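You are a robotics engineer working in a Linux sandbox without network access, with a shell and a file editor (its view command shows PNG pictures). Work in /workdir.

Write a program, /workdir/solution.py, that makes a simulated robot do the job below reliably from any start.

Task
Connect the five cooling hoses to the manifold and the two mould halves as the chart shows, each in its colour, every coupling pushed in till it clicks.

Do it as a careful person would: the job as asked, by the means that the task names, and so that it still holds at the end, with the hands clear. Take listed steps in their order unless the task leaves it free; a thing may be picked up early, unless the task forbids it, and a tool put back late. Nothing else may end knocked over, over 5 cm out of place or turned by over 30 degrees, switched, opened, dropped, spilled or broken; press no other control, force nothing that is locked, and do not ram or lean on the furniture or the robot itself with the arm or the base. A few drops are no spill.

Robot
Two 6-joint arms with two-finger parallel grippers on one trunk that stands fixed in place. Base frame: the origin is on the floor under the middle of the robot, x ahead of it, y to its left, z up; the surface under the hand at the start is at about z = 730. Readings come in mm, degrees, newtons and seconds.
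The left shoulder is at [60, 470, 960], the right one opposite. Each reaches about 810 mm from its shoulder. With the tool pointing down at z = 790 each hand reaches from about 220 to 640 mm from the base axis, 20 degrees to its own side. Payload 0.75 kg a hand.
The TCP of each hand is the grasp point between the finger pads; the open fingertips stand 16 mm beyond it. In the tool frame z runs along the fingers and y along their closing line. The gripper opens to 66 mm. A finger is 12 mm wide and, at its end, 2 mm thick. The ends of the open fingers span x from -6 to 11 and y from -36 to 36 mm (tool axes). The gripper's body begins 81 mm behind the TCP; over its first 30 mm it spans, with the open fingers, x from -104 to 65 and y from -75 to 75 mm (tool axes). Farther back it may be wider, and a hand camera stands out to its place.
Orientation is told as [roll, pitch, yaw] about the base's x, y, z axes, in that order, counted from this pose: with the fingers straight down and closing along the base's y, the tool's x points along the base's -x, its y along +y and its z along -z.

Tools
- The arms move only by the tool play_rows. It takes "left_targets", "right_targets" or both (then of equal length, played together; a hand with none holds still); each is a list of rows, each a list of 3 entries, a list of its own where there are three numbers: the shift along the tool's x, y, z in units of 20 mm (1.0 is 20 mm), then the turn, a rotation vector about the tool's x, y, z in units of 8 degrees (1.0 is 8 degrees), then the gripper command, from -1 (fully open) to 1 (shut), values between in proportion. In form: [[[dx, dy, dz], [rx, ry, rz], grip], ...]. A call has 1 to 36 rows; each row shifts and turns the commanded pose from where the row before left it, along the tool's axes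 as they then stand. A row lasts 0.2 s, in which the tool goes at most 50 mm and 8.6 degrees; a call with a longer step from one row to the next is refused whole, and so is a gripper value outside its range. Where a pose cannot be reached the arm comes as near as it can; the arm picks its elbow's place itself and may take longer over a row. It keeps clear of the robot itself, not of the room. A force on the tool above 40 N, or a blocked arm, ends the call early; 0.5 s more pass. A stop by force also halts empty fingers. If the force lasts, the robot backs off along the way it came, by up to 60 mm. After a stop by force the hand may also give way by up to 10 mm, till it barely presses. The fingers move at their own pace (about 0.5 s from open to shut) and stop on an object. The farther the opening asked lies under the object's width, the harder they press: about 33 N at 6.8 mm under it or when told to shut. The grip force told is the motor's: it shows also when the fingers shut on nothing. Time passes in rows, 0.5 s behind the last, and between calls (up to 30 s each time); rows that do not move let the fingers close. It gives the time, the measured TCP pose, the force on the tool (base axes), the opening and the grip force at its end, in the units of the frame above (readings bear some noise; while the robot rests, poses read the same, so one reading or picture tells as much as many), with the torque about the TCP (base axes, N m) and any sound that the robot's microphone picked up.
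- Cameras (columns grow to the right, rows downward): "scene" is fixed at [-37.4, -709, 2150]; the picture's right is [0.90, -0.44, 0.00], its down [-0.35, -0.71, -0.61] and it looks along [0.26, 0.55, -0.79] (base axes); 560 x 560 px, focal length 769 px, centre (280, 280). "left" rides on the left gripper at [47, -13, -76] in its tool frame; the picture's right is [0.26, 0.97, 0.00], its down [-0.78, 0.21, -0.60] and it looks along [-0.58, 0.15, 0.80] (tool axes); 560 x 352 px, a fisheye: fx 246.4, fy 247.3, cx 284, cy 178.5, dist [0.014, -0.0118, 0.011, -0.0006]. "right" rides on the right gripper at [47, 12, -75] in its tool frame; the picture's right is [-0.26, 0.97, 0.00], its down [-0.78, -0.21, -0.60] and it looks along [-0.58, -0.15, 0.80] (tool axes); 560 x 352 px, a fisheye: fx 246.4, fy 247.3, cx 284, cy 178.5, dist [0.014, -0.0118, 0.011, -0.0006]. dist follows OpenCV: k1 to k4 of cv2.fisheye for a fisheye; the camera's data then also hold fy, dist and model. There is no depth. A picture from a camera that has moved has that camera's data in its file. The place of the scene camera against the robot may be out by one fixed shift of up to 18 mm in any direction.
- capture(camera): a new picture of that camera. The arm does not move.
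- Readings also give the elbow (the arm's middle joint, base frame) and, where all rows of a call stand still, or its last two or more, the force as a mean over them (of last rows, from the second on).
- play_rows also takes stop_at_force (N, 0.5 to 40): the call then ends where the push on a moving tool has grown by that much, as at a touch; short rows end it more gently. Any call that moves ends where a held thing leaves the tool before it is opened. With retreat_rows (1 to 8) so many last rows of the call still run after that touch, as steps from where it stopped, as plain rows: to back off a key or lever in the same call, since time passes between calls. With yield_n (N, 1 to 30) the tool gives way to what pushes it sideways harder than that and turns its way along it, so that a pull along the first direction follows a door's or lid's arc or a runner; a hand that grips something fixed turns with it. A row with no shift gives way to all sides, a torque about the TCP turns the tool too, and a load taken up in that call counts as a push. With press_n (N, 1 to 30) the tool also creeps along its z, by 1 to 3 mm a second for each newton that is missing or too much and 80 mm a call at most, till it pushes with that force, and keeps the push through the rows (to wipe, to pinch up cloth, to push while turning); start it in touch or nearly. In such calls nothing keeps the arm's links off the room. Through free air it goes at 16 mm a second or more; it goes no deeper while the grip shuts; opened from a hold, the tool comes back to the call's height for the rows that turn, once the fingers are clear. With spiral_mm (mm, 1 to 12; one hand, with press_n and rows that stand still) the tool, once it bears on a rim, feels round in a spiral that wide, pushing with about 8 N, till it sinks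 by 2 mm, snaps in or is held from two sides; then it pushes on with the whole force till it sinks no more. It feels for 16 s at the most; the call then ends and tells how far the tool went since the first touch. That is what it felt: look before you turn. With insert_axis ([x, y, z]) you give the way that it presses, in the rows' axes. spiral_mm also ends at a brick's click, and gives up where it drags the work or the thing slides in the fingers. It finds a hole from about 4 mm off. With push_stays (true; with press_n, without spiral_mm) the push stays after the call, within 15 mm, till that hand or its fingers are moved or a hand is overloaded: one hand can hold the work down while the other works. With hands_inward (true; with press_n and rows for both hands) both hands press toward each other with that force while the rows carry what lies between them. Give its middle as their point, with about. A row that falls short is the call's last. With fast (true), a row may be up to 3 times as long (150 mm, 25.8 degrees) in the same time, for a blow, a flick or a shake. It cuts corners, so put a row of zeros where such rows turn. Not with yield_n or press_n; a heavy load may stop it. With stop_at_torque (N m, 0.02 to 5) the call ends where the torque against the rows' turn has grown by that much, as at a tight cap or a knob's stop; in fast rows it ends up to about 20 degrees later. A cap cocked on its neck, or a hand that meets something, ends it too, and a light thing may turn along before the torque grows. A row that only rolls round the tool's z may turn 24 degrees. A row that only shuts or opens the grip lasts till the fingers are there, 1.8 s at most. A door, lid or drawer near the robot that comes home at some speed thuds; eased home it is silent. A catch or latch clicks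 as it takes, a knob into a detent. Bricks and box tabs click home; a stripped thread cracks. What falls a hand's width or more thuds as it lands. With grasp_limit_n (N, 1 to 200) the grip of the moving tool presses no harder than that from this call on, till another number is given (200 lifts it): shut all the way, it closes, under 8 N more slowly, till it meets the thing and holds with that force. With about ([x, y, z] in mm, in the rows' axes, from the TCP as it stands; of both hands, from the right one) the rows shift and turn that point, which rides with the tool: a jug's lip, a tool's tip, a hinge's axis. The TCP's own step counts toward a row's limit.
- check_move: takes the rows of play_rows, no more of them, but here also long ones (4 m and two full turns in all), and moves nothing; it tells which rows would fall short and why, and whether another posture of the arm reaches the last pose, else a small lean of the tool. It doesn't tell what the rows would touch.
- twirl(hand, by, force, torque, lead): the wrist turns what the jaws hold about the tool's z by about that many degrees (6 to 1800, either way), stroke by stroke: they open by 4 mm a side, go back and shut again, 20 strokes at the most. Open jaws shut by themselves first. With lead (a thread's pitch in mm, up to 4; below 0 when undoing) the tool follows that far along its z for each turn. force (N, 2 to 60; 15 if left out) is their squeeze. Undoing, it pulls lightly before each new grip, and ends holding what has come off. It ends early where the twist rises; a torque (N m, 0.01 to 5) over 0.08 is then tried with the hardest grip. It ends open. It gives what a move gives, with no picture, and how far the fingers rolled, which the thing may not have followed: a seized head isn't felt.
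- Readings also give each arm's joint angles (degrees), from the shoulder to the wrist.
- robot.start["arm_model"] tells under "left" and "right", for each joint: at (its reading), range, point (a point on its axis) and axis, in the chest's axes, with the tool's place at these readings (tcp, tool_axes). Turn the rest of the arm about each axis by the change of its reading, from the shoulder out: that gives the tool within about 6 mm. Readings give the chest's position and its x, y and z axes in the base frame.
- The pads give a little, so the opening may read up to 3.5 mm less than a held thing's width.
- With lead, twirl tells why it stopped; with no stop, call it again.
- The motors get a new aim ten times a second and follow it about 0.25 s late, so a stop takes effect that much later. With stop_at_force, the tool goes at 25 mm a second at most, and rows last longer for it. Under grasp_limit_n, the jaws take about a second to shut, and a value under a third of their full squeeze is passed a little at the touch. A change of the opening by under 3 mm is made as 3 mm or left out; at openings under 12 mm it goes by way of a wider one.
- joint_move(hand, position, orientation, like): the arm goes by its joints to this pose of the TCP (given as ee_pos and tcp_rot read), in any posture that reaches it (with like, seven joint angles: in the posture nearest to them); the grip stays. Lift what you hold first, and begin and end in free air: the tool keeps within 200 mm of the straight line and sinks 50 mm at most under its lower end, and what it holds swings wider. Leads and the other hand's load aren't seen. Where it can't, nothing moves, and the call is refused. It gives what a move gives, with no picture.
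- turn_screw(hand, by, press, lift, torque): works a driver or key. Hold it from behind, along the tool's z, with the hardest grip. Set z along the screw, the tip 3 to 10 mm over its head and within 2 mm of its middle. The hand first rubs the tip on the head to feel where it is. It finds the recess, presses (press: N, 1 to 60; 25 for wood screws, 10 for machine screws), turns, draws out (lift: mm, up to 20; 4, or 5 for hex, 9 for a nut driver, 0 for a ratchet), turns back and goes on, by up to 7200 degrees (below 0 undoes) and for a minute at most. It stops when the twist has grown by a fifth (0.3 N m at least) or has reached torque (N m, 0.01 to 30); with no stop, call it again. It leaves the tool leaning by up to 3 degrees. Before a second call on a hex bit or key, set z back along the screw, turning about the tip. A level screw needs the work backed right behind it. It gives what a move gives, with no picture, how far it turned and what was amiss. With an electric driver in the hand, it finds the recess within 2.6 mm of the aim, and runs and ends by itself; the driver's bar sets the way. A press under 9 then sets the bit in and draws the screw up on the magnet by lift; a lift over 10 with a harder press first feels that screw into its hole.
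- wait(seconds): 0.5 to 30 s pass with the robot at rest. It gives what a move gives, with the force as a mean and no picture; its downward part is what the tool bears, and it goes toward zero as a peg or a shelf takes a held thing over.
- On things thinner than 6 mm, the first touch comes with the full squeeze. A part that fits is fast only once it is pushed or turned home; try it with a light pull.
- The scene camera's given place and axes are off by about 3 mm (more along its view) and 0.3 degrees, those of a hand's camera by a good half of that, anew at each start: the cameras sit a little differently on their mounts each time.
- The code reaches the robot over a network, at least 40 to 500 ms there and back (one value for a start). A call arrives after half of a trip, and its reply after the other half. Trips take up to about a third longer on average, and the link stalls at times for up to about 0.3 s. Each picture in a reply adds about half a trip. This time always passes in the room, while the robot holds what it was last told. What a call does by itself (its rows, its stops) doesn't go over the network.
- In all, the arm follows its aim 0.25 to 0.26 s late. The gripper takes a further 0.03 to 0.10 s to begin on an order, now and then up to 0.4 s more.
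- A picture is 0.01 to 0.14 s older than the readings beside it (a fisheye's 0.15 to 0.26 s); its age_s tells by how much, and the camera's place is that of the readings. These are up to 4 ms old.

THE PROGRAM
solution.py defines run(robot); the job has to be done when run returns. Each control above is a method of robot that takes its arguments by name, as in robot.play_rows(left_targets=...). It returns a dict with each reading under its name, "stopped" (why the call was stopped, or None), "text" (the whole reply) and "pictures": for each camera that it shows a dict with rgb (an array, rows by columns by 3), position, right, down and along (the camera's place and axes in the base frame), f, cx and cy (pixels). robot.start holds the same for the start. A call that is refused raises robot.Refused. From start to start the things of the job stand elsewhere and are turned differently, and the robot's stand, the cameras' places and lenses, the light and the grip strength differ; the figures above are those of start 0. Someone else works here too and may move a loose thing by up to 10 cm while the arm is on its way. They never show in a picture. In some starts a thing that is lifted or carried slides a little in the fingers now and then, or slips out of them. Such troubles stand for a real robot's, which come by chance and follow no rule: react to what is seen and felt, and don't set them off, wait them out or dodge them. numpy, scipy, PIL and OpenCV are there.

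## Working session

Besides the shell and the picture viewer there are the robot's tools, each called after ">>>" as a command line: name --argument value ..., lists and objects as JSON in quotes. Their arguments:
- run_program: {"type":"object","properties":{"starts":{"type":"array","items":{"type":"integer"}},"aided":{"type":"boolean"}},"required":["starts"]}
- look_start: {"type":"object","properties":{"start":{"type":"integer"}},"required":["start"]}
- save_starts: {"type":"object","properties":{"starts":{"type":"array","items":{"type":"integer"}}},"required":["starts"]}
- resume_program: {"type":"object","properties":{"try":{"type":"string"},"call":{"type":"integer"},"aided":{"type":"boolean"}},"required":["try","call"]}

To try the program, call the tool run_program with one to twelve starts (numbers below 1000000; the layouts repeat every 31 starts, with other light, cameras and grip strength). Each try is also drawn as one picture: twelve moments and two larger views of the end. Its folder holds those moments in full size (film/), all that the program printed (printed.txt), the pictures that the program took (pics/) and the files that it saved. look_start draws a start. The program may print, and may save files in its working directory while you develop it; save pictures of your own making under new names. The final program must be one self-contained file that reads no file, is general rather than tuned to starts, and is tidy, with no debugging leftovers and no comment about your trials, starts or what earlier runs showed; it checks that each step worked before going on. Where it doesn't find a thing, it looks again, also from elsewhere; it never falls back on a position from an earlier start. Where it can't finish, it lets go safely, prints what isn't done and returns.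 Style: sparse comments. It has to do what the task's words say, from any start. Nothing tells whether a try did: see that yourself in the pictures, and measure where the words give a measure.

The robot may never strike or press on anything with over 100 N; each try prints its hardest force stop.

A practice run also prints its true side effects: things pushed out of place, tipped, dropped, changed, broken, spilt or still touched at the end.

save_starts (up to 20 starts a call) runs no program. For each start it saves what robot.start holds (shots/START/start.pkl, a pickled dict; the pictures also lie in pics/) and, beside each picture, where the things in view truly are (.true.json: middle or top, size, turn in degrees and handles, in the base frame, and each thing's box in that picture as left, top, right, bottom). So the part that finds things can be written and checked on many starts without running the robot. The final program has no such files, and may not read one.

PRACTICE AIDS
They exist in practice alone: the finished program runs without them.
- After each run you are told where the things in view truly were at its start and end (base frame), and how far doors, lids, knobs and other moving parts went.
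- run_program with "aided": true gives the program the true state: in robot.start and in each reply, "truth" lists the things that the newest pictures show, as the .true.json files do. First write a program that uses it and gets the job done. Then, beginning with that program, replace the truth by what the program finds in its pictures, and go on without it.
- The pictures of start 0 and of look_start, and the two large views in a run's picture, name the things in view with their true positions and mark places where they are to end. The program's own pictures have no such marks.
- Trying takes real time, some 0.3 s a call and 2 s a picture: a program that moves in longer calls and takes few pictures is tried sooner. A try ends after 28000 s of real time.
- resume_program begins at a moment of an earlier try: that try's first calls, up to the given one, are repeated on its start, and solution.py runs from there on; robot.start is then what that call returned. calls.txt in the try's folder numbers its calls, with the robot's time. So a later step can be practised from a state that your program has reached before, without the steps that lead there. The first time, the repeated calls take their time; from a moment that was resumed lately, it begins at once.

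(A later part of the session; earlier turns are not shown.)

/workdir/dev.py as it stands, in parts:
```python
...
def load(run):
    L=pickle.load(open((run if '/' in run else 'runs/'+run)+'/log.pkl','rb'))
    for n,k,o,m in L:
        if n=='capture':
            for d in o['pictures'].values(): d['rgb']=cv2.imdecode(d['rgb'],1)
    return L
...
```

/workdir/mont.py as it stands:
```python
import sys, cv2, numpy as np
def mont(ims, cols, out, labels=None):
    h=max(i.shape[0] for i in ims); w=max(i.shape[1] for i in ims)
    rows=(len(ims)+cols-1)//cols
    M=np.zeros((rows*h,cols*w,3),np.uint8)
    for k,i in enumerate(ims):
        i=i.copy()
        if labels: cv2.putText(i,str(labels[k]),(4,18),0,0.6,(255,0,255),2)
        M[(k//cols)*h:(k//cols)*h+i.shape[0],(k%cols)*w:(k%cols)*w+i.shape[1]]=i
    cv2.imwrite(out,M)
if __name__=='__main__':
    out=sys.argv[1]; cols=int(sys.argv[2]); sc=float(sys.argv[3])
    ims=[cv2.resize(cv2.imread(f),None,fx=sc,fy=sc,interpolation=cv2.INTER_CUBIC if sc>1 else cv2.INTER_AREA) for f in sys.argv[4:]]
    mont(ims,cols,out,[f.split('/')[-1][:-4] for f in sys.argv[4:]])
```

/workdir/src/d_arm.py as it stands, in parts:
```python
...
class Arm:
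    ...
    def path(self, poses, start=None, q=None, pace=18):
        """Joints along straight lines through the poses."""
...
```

```bash
cd /workdir && cat runs/014_start1/out.txt; grep -v "^[0-9]*    \(red\|blue\|yellow\)" runs/013_start1/out.txt | cut -c1-170 | head -150
```

```text
56   truth (array([-21.6, -43.5,  47.4]), 85, [490.0, 378.0, 777.0]) [-22.2 -45.4  50.1  -1.6  17.    8.5]
57 eased [-22.9 -45.2  50.   -1.8  16.7   8.4] ([-5.2, 1.7, 0.6], 14.3)
58 open [-21.1 -45.6  50.4  -1.9  17.    8.3] ([-1.2, 0.5, 1.2], 23.4)
59   truth (array([-21.7, -45.5,  44.4]), 92, [490.0, 376.0, 774.0]) [-21.3 -45.4  50.2  -1.9  17.    8.3]
62   truth (array([-21.7, -44.5,  44.4]), 94, [490.0, 377.0, 774.0]) [-42.3 -44.7  47.3  -1.6  16.6   8.4]
63 shut [-42.1 -45.1  47.4  -1.6  16.6   8.3] ([-4.6, 1.1, 0.9], 9.4)
64   truth (array([-21.7, -43.4,  44.4]), 93, [490.0, 378.0, 774.0]) [-42.2 -45.   47.4  -1.6  16.6   8.3]
65 4 [-42.  -44.9  47.2  -1.8  16.4   8.4] ([-9.1, 2.7, 2.6], 9.4)
66 10 [-41.6 -45.   47.1  -1.8  16.4   8.6] ([-17.4, 2.9, 2.9], 9.4)
67 16 [-41.4 -44.7  46.8  -2.1  16.3   8.9] ([-18.5, 2.1, 3.0], 9.4)
68 20 [-40.5 -44.4  47.   -2.1  16.5   9. ] ([-15.6, 0.5, -3.5], 9.4)
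69    ** None snap
69 24 [-34.8 -45.2  50.4  -2.1  17.3   8.7] ([-18.9, 0.3, -5.8], 9.4)
70   truth (array([-14.7, -43.3,  45.4]), 89, [497.0, 378.0, 775.0]) [-34.8 -45.   50.4  -2.1  17.3   8.7]
72 pull 4 [-35.2 -45.4  50.4  -1.8  17.4   8.3] ([7.3, 0.3, -5.0], 9.4)
73 pull 8 [-35.3 -45.5  50.4  -1.3  17.5   8.2] ([13.2, 0.9, -3.5], 9.4)
77   truth (array([-14.4, -43.4,  45.4]), 90, [497.0, 378.0, 775.0]) [-49.9 -52.9 172.3  -1.8  17.3   8.1]
28 survey {'red': [12, 50, 50], 'blue': [12, 47, 51], 'yellow': [6, 45, 45]} 12.175105277
28   option red [('F', ('right', 3.5)), ('4', ('left', 1.1))]
28   option red [('B', ('left', 1.2)), ('3', ('left', 4.1))]
28   option blue [('2', ('left', 2.1)), ('C', ('right', 5.8))]
28   option blue [('A', ('left', 1.2)), ('1', ('left', 1.1))]
28   option yellow [('E', ('left', 9.0)), ('D', ('left', 4.7))]
28 PLUG red B left [-164.3   50.2    6.7   91.2   19.7    0. ] 30.0 3.579696791
31 hover [-166.2   56.2    7.8] [-1.8  3.  -1.7] 91 -2 m 1.06
33 hover [-166.4   57.     7.2] [-0.2  0.7 -0.5] 91 -2 m 1.06
38 down [-0.7  0.   0.5 -0.4 -0.1  0.2] [0.8, -1.0, 3.2]
39 down [-0.9 -2.2  6.2 -0.2  0.3 -0. ] [-11.1, -2.8, 28.3]
40 shut 14.3 [ 3.1 -1.6  3.9 -0.2  0.2 -0.4]
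43 held [-3.6  1.5 14.6] tip [-26.3   1.7  22.4] ang [ 0.4 19. ] m 1.06 ['B', '2'] now [-22.   -1.5  -6.2]
45 held [-5.4  1.9 16.7] tip [-28.3   2.2  23.9] ang [ 0.5 17.4] m 1.06 ['B', '2'] now [-16.3   0.8  -8.9]
47 near [-6.3 -0.2 -0.9]
48 near [-4.2 -0.5 -0.1]
49 touch [ 2.1  0.6 -0.6] [-6.9, 1.5, 0.8]
50 push 3 [ 2.8  0.7 -1.2] [-6.4, 1.5, 0.5]
51 push 6 [ 3.   0.6 -1. ] [-8.4, 1.5, -6.9]
52 push 10 [4.7 0.6 0.2] [-12.2, 0.6, -6.4]
53 push 14 [8.  0.5 0.5] [-15.1, 1.0, -2.5]
54 push 18 [8.3 0.5 0.4] [-27.1, 2.1, 1.2]
55 push 22 [8.4 0.4 0.2] [-28.6, 2.6, 2.1]
56 push 26 [8.7 0.4 0.2] [-31.6, 3.4, -0.6]
57 push 30 [10.4  0.3  0.7] [-33.9, 2.6, -0.4]
58 push 33 [12.4  0.   1.7] [-35.3, 3.0, -2.4]
60 pull 12.29765168108976 [11.9  0.5  1.8] [10.5, -3.0, -3.5]
75 survey {'red': [38, 76, 82], 'blue': [17, 57, 59], 'yellow': [0, 44, 45]} 13.932307701
75   option red [('3', ('left', 2.1))]
75 PLUG red 3 left [-147.6 -402.5    6.6  -75.3   18.4    0. ] 25.0 0.4009469589999952
78 hover [-147.6 -407.     8.2] [-0.7 -1.5 -0.8] -76 -3 m 1.06
80 hover [-147.9 -407.9    8.3] [-0.4 -0.8  0.1] -76 -3 m 1.06
83 down [-0.9  0.6  0.5 -0.1 -0.2  0. ] [-3.7, 6.6, 2.1]
84 down [ 0.1  1.6  6.1 -0.1 -0.1  0.1] [-7.6, 12.7, 12.5]
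85 shut 14.3 [ 2.4 -0.1  4.4 -0.   0.3  0.4]
88 held [-2.1  1.2 12. ] tip [-24.8   1.5  19.7] ang [ 0.7 18.8] m 0.96 ['C', '3', 'D'] now [-26.3   0.5  -4.5]
90 held [-3.8  1.7 14.1] tip [-26.7   1.9  21.1] ang [ 0.4 16.9] m 0.97 ['B', 'C', '3', 'D'] now [-13.6   0.1  -9. ]
92 near [-5.9 -0.6  1.3]
93 near [-4.3 -0.7  2. ]
94 near [-4.3 -0.  -0.5]
95 touch [ 0.5  0.3 -0.8] [-12.3, 7.8, 6.0]
96 push 3 [ 1.4  0.3 -0.5] [-1.6, -1.2, -2.7]
97 push 6 [ 2.2  0.2 -0.3] [-4.4, -1.3, -3.8]
98 push 10 [ 2.5  0.2 -0.3] [-9.4, 0.3, -5.0]
99 push 14 [6.2 0.3 1.4] [-12.7, 0.1, -6.5]
100 push 18 [7.8 0.1 1.6] [-27.2, 7.4, 2.3]
101 push 22 [8.8 0.1 1.3] [-29.8, 6.4, 3.5]
102    ** None snap
102 push 26 [13.  -0.1  1. ] [-27.6, 3.6, 0.9]
104 pull 12.927697162213128 [12.9  0.2  0.5] [3.4, -1.2, 0.1]
119 survey {'red': [26, 66, 71], 'blue': [16, 55, 57], 'yellow': [0, 45, 45]} 13.156373234999997
119   option red [('F', ('right', 3.5)), ('4', None)]
119   option blue [('A', ('left', 1.2)), ('1', ('left', 1.1))]
119   option yellow [('E', ('left', 9.0)), ('D', ('left', 4.7))]
119 PLUG blue A left [-210.6   52.     6.7   87.8   19.9    0. ] 30.0 1.9247907669999975
122 hover [-212.5   58.3    6.6] [-2.   2.7 -1.4] 87 -1 m 1.06
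124 hover [-212.7   58.5    6.3] [-0.2  0.2 -0.3] 87 -1 m 1.06
127 down [-0.2 -0.6 -0.2 -0.1 -0.1 -0.1] [1.0, -0.9, 1.7]
128 down [ 0.  -2.6  4.8 -0.2  0.2 -0.3] [-14.7, -4.9, 30.8]
129 shut 14.3 [ 2.9 -1.9  3.  -0.5  0.2 -0.6]
132 held [-3.9  1.5 14.8] tip [-26.5   1.5  22.8] ang [-0.1 19.6] m 1.06 ['1', 'A'] now [-24.5  -1.   -7.7]
134 held [-4.9  1.5 16.4] tip [-27.7   1.5  23.9] ang [ 0.  18.3] m 1.06 ['1', 'A'] now [-13.5   0.7  -8.2]
136 near [-5.2  1.3  0.9]
137 near [-4.9  0.9  0.3]
138 near [-3.9  0.6 -0.1]
139 touch [ 1.2 -0.7 -0.4] [-6.6, 0.7, 0.4]
140 push 3 [ 1.4 -0.5 -0.4] [-4.2, 0.4, 1.2]
141 push 6 [ 2.6  0.2 -0.4] [-6.0, 1.1, 0.4]
142 push 10 [ 4.7  0.2 -0.3] [-13.4, 1.4, -1.0]
143 push 14 [ 7.6 -0.1  0.8] [-15.6, 1.4, 0.2]
144 push 18 [7.9 0.1 0.6] [-26.7, 1.7, 2.4]
145 push 22 [8.5 0.3 0.6] [-28.1, 1.4, 2.2]
146 push 26 [9.4 0.2 0.6] [-31.7, 1.2, 2.7]
147 push 30 [11.3 -0.1  0.6] [-31.1, 0.5, 1.8]
148 push 33 [16.1 -0.4  1.3] [-33.1, 1.9, -1.2]
150 pull 15.95684881906758 [15.8  0.1  1.2] [5.5, -0.4, 0.5]
165 survey {'red': [26, 56, 71], 'blue': [25, 63, 66], 'yellow': [22, 42, 67]} 14.400685081999995
165   option blue [('1', ('left', 1.1))]
165 PLUG blue 1 left [-244.8 -336.8    6.8  -97.1   20.5    0. ] 30.0 0.3966678359999918
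168 hover [-246.8 -341.     8.9] [-1.6 -0.7  0.6] -97 -1 m 1.06
170 hover [-246.8 -341.3    8.5] [ 0.  -0.3 -0.4] -97 -2 m 1.06
174 down [ 0.8  1.9  1.2  0.1 -0.1  0.3] [-1.8, 4.2, 2.6]
175 down [ 1.6  3.2  4.9  0.4 -0.1  0.2] [-5.3, 12.3, 15.0]
176 shut 14.3 [5.3 0.1 3.2 0.8 0.4 0.4]
179 held [-5.6  1.6 12.2] tip [-28.5   2.   19.2] ang [ 1.  17.1] m 0.79 ['1', '4'] now [-22.5   0.4  -5.4]
181 held [-7.8  1.8 12. ] tip [-31.4   2.   16.2] ang [0.6 9.9] m 1.01 ['1', '4'] now [-13.    0.7  -3.4]
183 near [-7.3 -0.9  0.6]
184 near [-4.3 -0.3 -0.5]
185 touch [-1.5  0.9 -3.2] [-11.7, 3.3, 2.4]
186 push 3 [-1.6  0.6 -3.6] [0.8, -3.3, -2.3]
187 push 6 [-1.7  0.5 -3.6] [0.3, -4.3, -4.4]
188 push 10 [-1.6  0.6 -3.5] [-2.1, -5.1, -4.2]
189 push 14 [-1.5  0.6 -3.3] [-8.1, -3.2, -6.2]
192 held [-7.5  2.  12.7] tip [-31.1   2.   16.8] ang [-0.   9.6] m 0.76 ['1', '4'] now [-24.9  -0.7  -4. ]
194 held [-8.6  2.  13.4] tip [-32.3   2.1  17.1] ang [0.3 8.8] m 0.81 ['1', '4'] now [-16.9   0.9  -5.7]
196 near [-5.6 -0.2  0.5]
197 near [-4.1 -0.1  0.6]
198 touch [ 2.3  0.6 -0.8] [-6.4, 2.2, 1.1]
199 push 3 [ 2.4  0.7 -0.9] [-9.6, 2.1, 0.9]
200 push 6 [ 2.4  0.7 -1. ] [-9.0, 2.1, 4.1]
201 push 10 [ 2.5  0.6 -1. ] [-16.7, 3.8, 2.5]
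202 push 14 [ 2.6  0.6 -1. ] [-20.3, 4.0, 5.1]
205 held [-8.5  1.8 14. ] tip [-32.3   1.7  17.5] ang [-0.2  8.4] m 0.72 ['1', '4'] now [-25.3  -0.6  -4. ]
207 held [-9.1  2.3 14.4] tip [-32.9   2.3  17.5] ang [0.1 7.5] m 0.82 ['1', '4'] now [-16.8  -0.6  -5.4]
209 near [-5.5  0.2  2.2]
210 near [-4.4 -0.5  2.9]
211 touch [1.7 0.9 2.7] [-5.8, 3.2, 0.9]
212 push 3 [1.9 0.8 2.8] [-9.1, 2.7, 1.6]
213 push 6 [2.1 0.8 2.8] [-13.1, 3.2, 3.9]
214 push 10 [2.1 0.8 2.7] [-16.3, 3.5, 2.5]
215 push 14 [2.2 0.8 2.8] [-20.1, 3.5, 3.2]
218 held [-8.6  1.8 15. ] tip [-32.4   1.7  18.2] ang [-0.2  7.7] m 0.77 ['1', '4'] now [-25.2  -0.1  -3.2]
220 held [-8.8  2.4 15.7] tip [-32.6   2.4  18.8] ang [0.2 7.5] m 0.86 ['1', '4'] now [-16.6  -0.8  -6.7]
222 near [-6.5  1.4 -2.5]
223 near [-3.7 -0.2 -2.9]
224 touch [-0.3 -2.9 -4.3] [-9.5, 2.4, 1.9]
225 push 3 [-0.3 -2.9 -4.3] [0.0, -1.8, -2.5]
226 push 6 [-0.3 -2.8 -4.3] [-1.8, -4.0, -4.8]
227 push 10 [-0.2 -2.7 -4.2] [-7.1, -3.0, -3.9]
228 push 14 [-0.2 -2.7 -4.1] [-9.6, -2.6, -3.9]
231 held [-8.7  2.1 16.1] tip [-32.4   2.   19.3] ang [-0.3  7.8] m 0.80 ['1', '4'] now [-23.6  -1.2  -3.8]
233 held [-9.1  2.2 16.8] tip [-32.9   2.1  20.1] ang [-0.3  7.8] m 0.84 ['1', '4'] now [-17.4  -0.1  -6. ]
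235 near [-5.7  2.3 -0.8]
236 near [-4.9  2.7  0.2]
237 touch [3.9 1.2 0.6] [-3.5, 0.0, 1.3]
238 push 3 [4.9 1.  0.5] [-9.8, 1.7, 2.9]
239 push 6 [5.8 1.1 0.5] [-14.1, 2.3, 2.3]
240 push 10 [6.6 1.2 0.4] [-16.0, 0.5, 2.0]
241 push 14 [9.2 1.3 0.2] [-19.8, 2.9, -1.1]
242 push 18 [9.3 1.4 0.1] [-25.6, 2.8, -0.5]
243 push 22 [9.5 1.4 0.1] [-25.9, 0.4, -0.7]
244 push 26 [10.1  0.9  0.3] [-28.2, -0.2, -1.7]
245 push 30 [12.4  0.8  1.6] [-30.3, 0.0, -3.9]
246 push 33 [20.1  0.6  5. ] [-28.3, 0.1, -4.7]
248 pull 19.587820195221607 [19.2  1.   4.4] [0.9, 1.3, -1.0]
```

```bash
cd /workdir && ls shots/0 shots/0/pics v | head -60; python3 - <<'E'
import cv2,numpy as np
from mont import mont
ims=[];L=[0,6,15,22,23,14,16,10,24,29,28,21]
import glob
for s in L:
    f=glob.glob(f'shots/{s}/pics/*scene.png')[0]; im=cv2.imread(f); print(im.shape)
    ims.append(cv2.resize(im[70:250,130:400],None,fx=1.9,fy=1.9,interpolation=cv2.INTER_CUBIC))
mont(ims,3,'v/a.png',L)
E
```

```text
shots/0:
pics
start.pkl

shots/0/pics:
000_left.json
000_left.png
000_left.true.json
000_right.json
000_right.png
000_right.true.json
000_scene.json
000_scene.png
000_scene.true.json

v:
a.png
b.png
f0.png
f22.png
f7.png
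sc0.png
sc1.png
sc2.png
(560, 560, 3)
(560, 560, 3)
(560, 560, 3)
(560, 560, 3)
(560, 560, 3)
(560, 560, 3)
(560, 560, 3)
(560, 560, 3)
(560, 560, 3)
(560, 560, 3)
(560, 560, 3)
(560, 560, 3)
```

View /workdir/v/a.png

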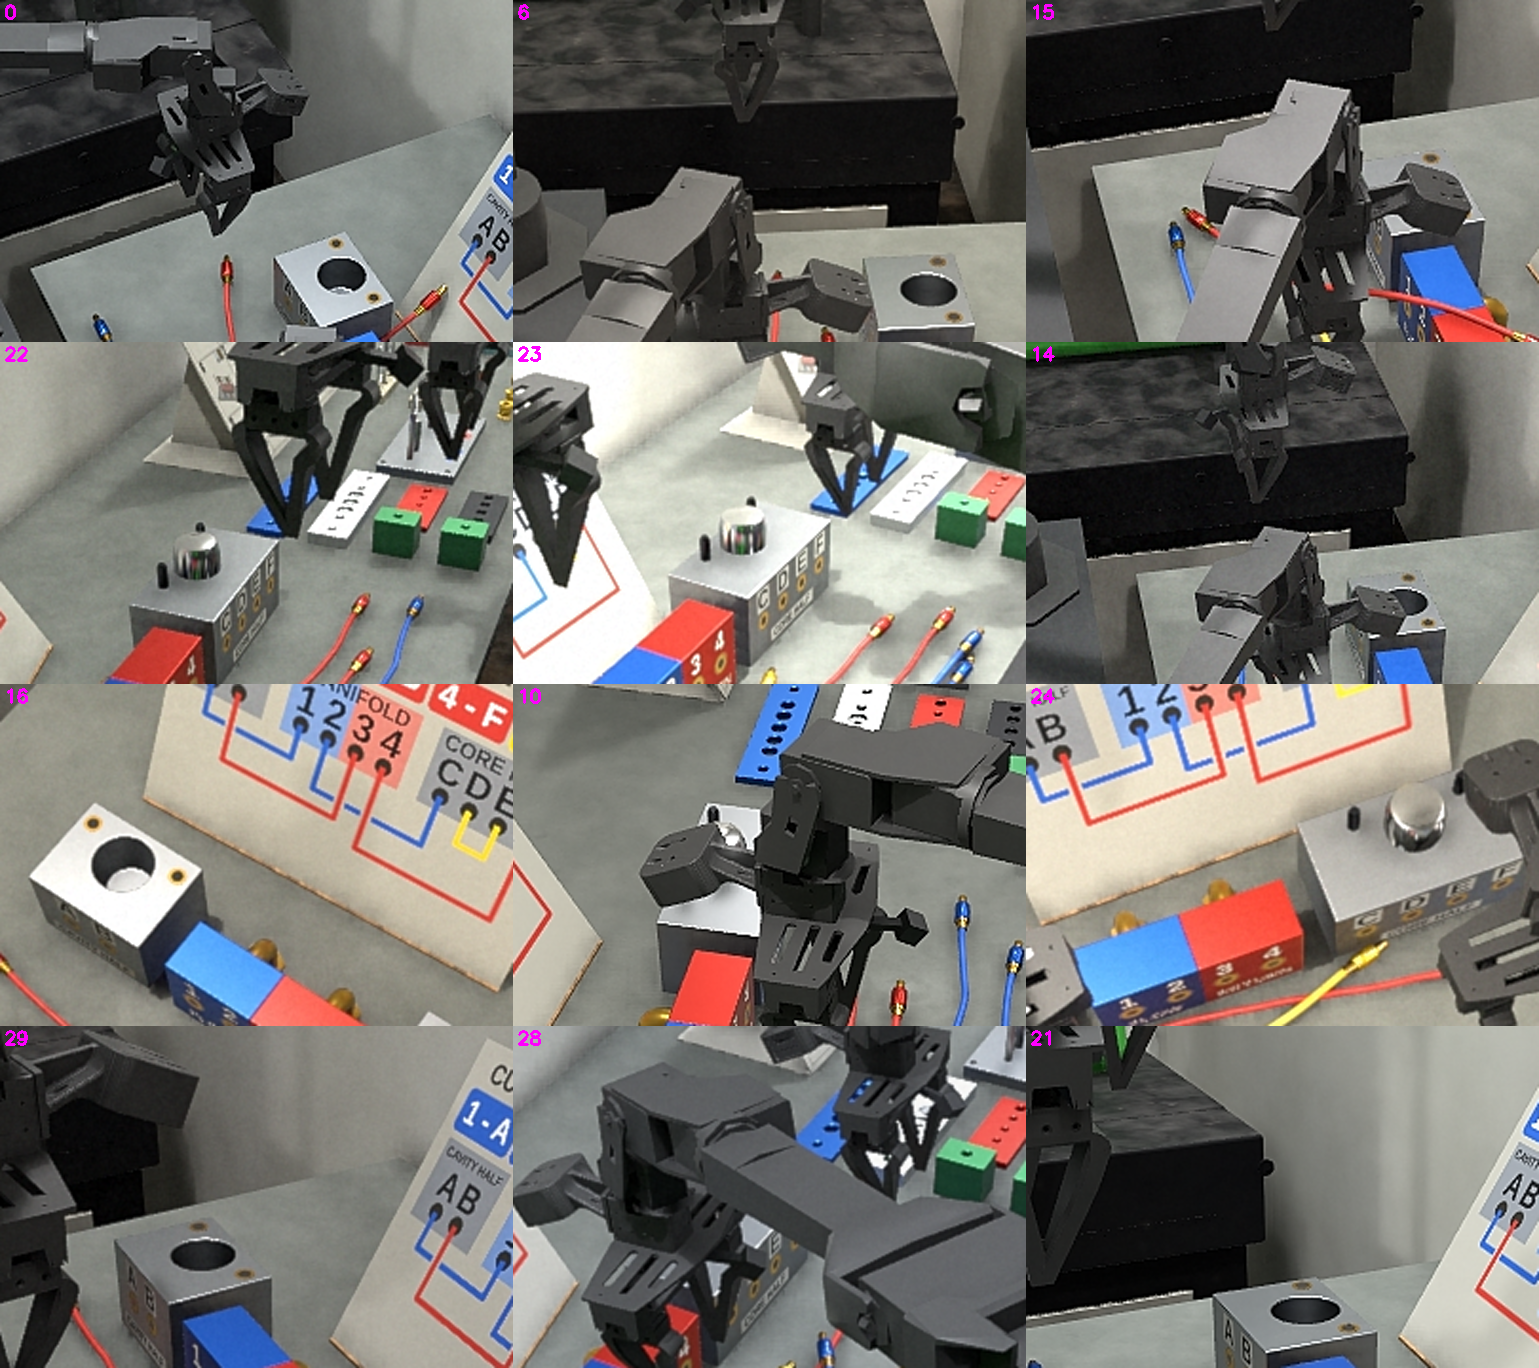

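```bash
cd /workdir && python3 - <<'E'
import json,glob,numpy as np
for s in range(31):
    T={}
    for f in glob.glob(f'shots/{s}/pics/*.true.json'):
        d=json.load(open(f)); d=d if isinstance(d,list) else d.get('things',d)
        for t in d: T[(t['name'],tuple(t.get('centre',t.get('top',[0]))))]=t
    if s==0: print(set(k[0] for k in T)); print([t for k,t in T.items() if 'coupling' in k[0]][0])
    m=[t for k,t in T.items() if 'manifold' in k[0]]
    if not m: print(s,'no manifold'); continue
    c=np.array(m[0].get('centre',m[0].get('top'))); 
    if s==0: print(m)
    o=np.array([round((c[0]-30-463)/50)*50+463-0, round((c[1]+212-372)/50)*50+372,730])
    print(s,o[:2],' '.join('%s(%d,%d,%d)'%(k[0][0],*(np.array(t['centre'])-o)) for k,t in sorted(T.items(),key=lambda kt:(kt[0][0],-kt[0][1][1] if len(kt[0][1])>1 else 0)) if k[0].endswith('hose coupling')))
E
```

```text
{'yellow hose coupling', 'red hose coupling', 'yellow hose', 'blue hose coupling', 'green riser block', 'red hose', 'blue hose'}
{'name': 'blue hose coupling', 'centre': [290.0, 465.0, 738.0], 'size': [16.0, 16.0, 48.0], 'yaw': 179.0, 'tilt': 90, 'foot_top_z': [728.0, 748.0], 'box': [377, 21, 409, 40]}
0 no manifold
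1 no manifold
2 no manifold
3 no manifold
4 no manifold
5 no manifold
6 no manifold
7 no manifold
8 no manifold
9 no manifold
10 no manifold
11 no manifold
12 no manifold
13 no manifold
14 no manifold
15 no manifold
16 no manifold
17 no manifold
18 no manifold
19 no manifold
20 no manifold
21 no manifold
22 no manifold
23 no manifold
24 no manifold
25 no manifold
26 no manifold
27 no manifold
28 no manifold
29 no manifold
30 no manifold
```

```bash
cd /workdir && python3 - <<'E'
import json,glob,numpy as np
for s in range(31):
    T={}
    for f in glob.glob(f'shots/{s}/pics/*.true.json'):
        d=json.load(open(f)); d=d if isinstance(d,list) else d.get('things',d)
        for t in d: T[(t['name'],tuple(t.get('centre',t.get('top',[0]))))]=t
    g=[k[1] for k in T if 'green' in k[0]]
    print(s,[tuple(map(int,x[:2])) for x in g],' '.join('%s(%d,%d,%d)'%(k[0][0],*(np.array(t['centre'])-[0,0,730])) for k,t in sorted(T.items(),key=lambda kt:(kt[0][0],-kt[0][1][1] if len(kt[0][1])>1 else 0)) if k[0].endswith('hose coupling')))
E
python3 - <<'E'
import cv2,numpy as np,glob,sys
sys.path.insert(0,'/workdir')
from mont import mont
L=[0,6,15,22]
mont([cv2.imread(glob.glob(f'/workdir/shots/{s}/pics/*scene.png')[0])[60:460] for s in L],2,'/workdir/v/a.png',L)
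E
```

```text
0 [(320, -345)] b(290,465,8) b(315,355,8) b(286,-3,8) b(311,-113,8) r(474,488,8) r(662,286,65) r(364,36,8) r(429,-7,8) y(351,310,8) y(472,38,8)
1 [(320, -295)] b(299,479,8) b(330,305,8) b(284,11,8) b(355,-162,8) r(344,477,8) r(403,385,8) r(358,9,8) r(395,-83,8) y(450,253,8) y(475,-44,8)
2 [(270, -295)] b(330,545,8) b(266,410,8) b(229,89,8) b(291,-57,8) r(369,473,8) r(342,376,8) r(309,9,8) r(402,-88,8) y(419,200,8) y(348,-88,8)
3 [(320, -345)] b(307,407,8) b(329,336,8) b(301,-61,8) b(316,-132,8) r(486,445,8) r(345,402,8) r(396,-15,8) r(349,-66,8) y(476,189,8) y(447,-108,8)
4 [(320, -295)] b(285,493,8) b(338,318,8) b(298,25,8) b(340,-150,8) r(349,436,8) r(412,406,8) r(353,-32,8) r(436,-61,8) y(464,328,8) y(447,30,8)
5 [(320, -345)] b(283,401,8) b(319,222,8) b(275,-67,8) b(439,-222,8) r(351,360,8) r(425,352,8) r(443,-96,8) r(351,-110,8) y(472,314,8) y(476,16,8)
6 [(270, -295)] b(290,528,9) b(251,455,8) b(545,166,90) b(276,-12,8) r(369,537,8) r(418,424,8) r(286,77,8) r(417,-43,8) y(387,325,8) y(380,28,8)
7 [(320, -345)] b(322,391,8) b(283,357,8) b(329,-77,8) b(289,-111,8) r(393,370,8) r(476,358,8) r(377,-97,8) r(475,-110,8) y(426,299,8) y(419,1,8)
8 [(320, -345)] b(283,440,8) b(387,231,8) b(282,-28,8) b(341,-235,8) r(393,366,8) r(331,357,8) r(425,-101,8) r(396,-102,8) y(477,374,8) y(479,76,8)
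9 [(320, -295)] b(296,458,8) b(354,380,8) b(284,-10,8) b(323,-82,8) r(324,524,8) r(389,339,8) r(393,62,8) r(425,-128,8) y(476,269,8) y(447,-28,8)
10 [(370, -345)] b(340,390,8) b(469,311,12) b(324,-78,8) b(384,-136,8) r(357,467,8) r(447,287,8) r(428,4,8) r(499,-178,8) y(490,351,8) y(480,53,8)
11 [(270, -295)] b(246,454,8) b(264,376,8) b(228,-14,8) b(289,-91,8) r(309,397,8) r(416,392,8) r(419,-50,8) r(340,-69,8) y(356,363,8) y(445,78,8)
12 [(320, -345), (410, -345)] b(300,413,8) b(317,300,8) b(275,-54,8) b(360,-166,8) r(433,467,8) r(357,221,8) r(374,3,8) y(449,310,8) y(452,11,8)
13 [(270, -295)] b(239,373,8) b(288,337,8) b(230,-95,8) b(294,-131,8) r(418,476,8) r(426,298,8) r(446,13,8) r(390,-167,8) y(347,385,8) y(384,89,8)
14 [(320, -345)] b(372,465,8) b(324,291,8) b(293,5,8) b(302,-176,8) r(405,403,8) r(439,230,8) r(353,-63,8) r(497,-228,8) y(487,189,8) y(236,33,6)
15 [(320, -345)] b(314,444,8) b(340,237,8) b(291,-24,8) b(398,-227,8) r(342,467,8) r(446,381,8) r(587,91,90) r(449,-87,8) y(427,303,8) y(422,5,8)
16 [(320, -295)] b(322,444,8) b(342,330,8) b(295,-23,8) b(304,-137,8) r(445,480,8) r(495,183,8) r(350,22,8) r(474,-249,8) y(394,399,8) y(451,108,8)
17 [(320, -295)] b(328,540,8) b(318,309,8) b(275,76,8) b(315,-159,8) r(373,464,8) r(419,375,8) r(355,6,8) r(263,-63,8) y(467,265,8) y(458,-33,8)
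18 [(320, -345)] b(286,381,8) b(319,241,8) b(274,-87,8) b(322,-227,8) r(438,456,8) r(361,449,8) r(336,-1,8) r(404,-9,8) y(429,313,8) y(447,15,8)
19 [(360, -345)] b(254,412,8) b(274,297,8) b(227,-56,8) b(241,-170,8) r(348,398,8) r(417,352,8) r(318,-69,8) r(417,-116,8) y(378,304,8) y(379,6,8)
20 [(320, -345)] b(300,395,8) b(318,254,8) b(306,-73,8) b(360,-212,8) r(466,383,8) r(379,329,8) r(353,-70,8) r(424,-137,8) y(445,230,8) y(450,-68,8)
21 [] b(358,486,8) b(286,334,8) b(297,22,8) b(360,-127,8) r(388,395,8) r(443,360,8) r(371,-73,8) r(452,-108,8) y(434,254,8) y(429,-44,8)
22 [(320, -345)] b(362,476,8) b(342,268,8) b(283,15,8) b(345,-200,8) r(439,396,8) r(475,279,8) r(373,-68,8) r(409,-183,8) y(430,252,8) y(585,45,8)
23 [(360, -345)] b(273,407,8) b(472,270,9) b(248,-60,8) b(260,-119,8) r(413,367,8) r(319,323,8) r(360,-97,8) r(303,-145,8) y(370,347,8) y(423,57,8)
24 [(270, -345)] b(223,427,8) b(287,304,8) b(230,-41,8) b(293,-164,8) r(384,508,8) r(424,375,8) r(313,45,8) r(397,-87,8) y(372,296,8) y(446,7,8)
25 [(320, -345)] b(274,432,8) b(316,281,8) b(281,-36,8) b(330,-186,8) r(389,423,8) r(479,370,8) r(357,-44,8) r(409,-88,8) y(421,286,8) y(473,-8,8)
26 [(320, -345)] b(310,400,8) b(321,239,8) b(301,-68,8) b(398,-223,8) r(391,469,8) r(468,357,8) r(318,8,8) r(394,-105,8) y(470,256,8) y(442,-41,8)
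27 [] b(233,375,8) b(275,294,8) b(242,-93,8) b(288,-174,8) r(343,473,8) r(430,238,8) r(322,5,8) r(459,-229,8) y(363,342,8) y(365,44,8)
28 [(320, -345)] b(284,415,8) b(323,334,8) b(419,-20,15) b(288,-133,8) r(350,452,8) r(450,358,8) r(343,-16,8) r(422,-108,8) y(462,326,8) y(443,29,8)
29 [(320, -345)] b(316,456,8) b(444,310,8) b(299,-10,8) b(310,-135,8) r(471,468,8) r(390,284,8) r(489,1,8) r(438,-181,8) y(495,200,8) y(469,-97,8)
30 [(320, -345)] b(329,455,8) b(333,315,8) b(287,-11,8) b(319,-153,8) r(417,450,8) r(485,371,8) r(372,-16,8) r(406,-87,8) y(376,272,9) y(481,-5,8)
```

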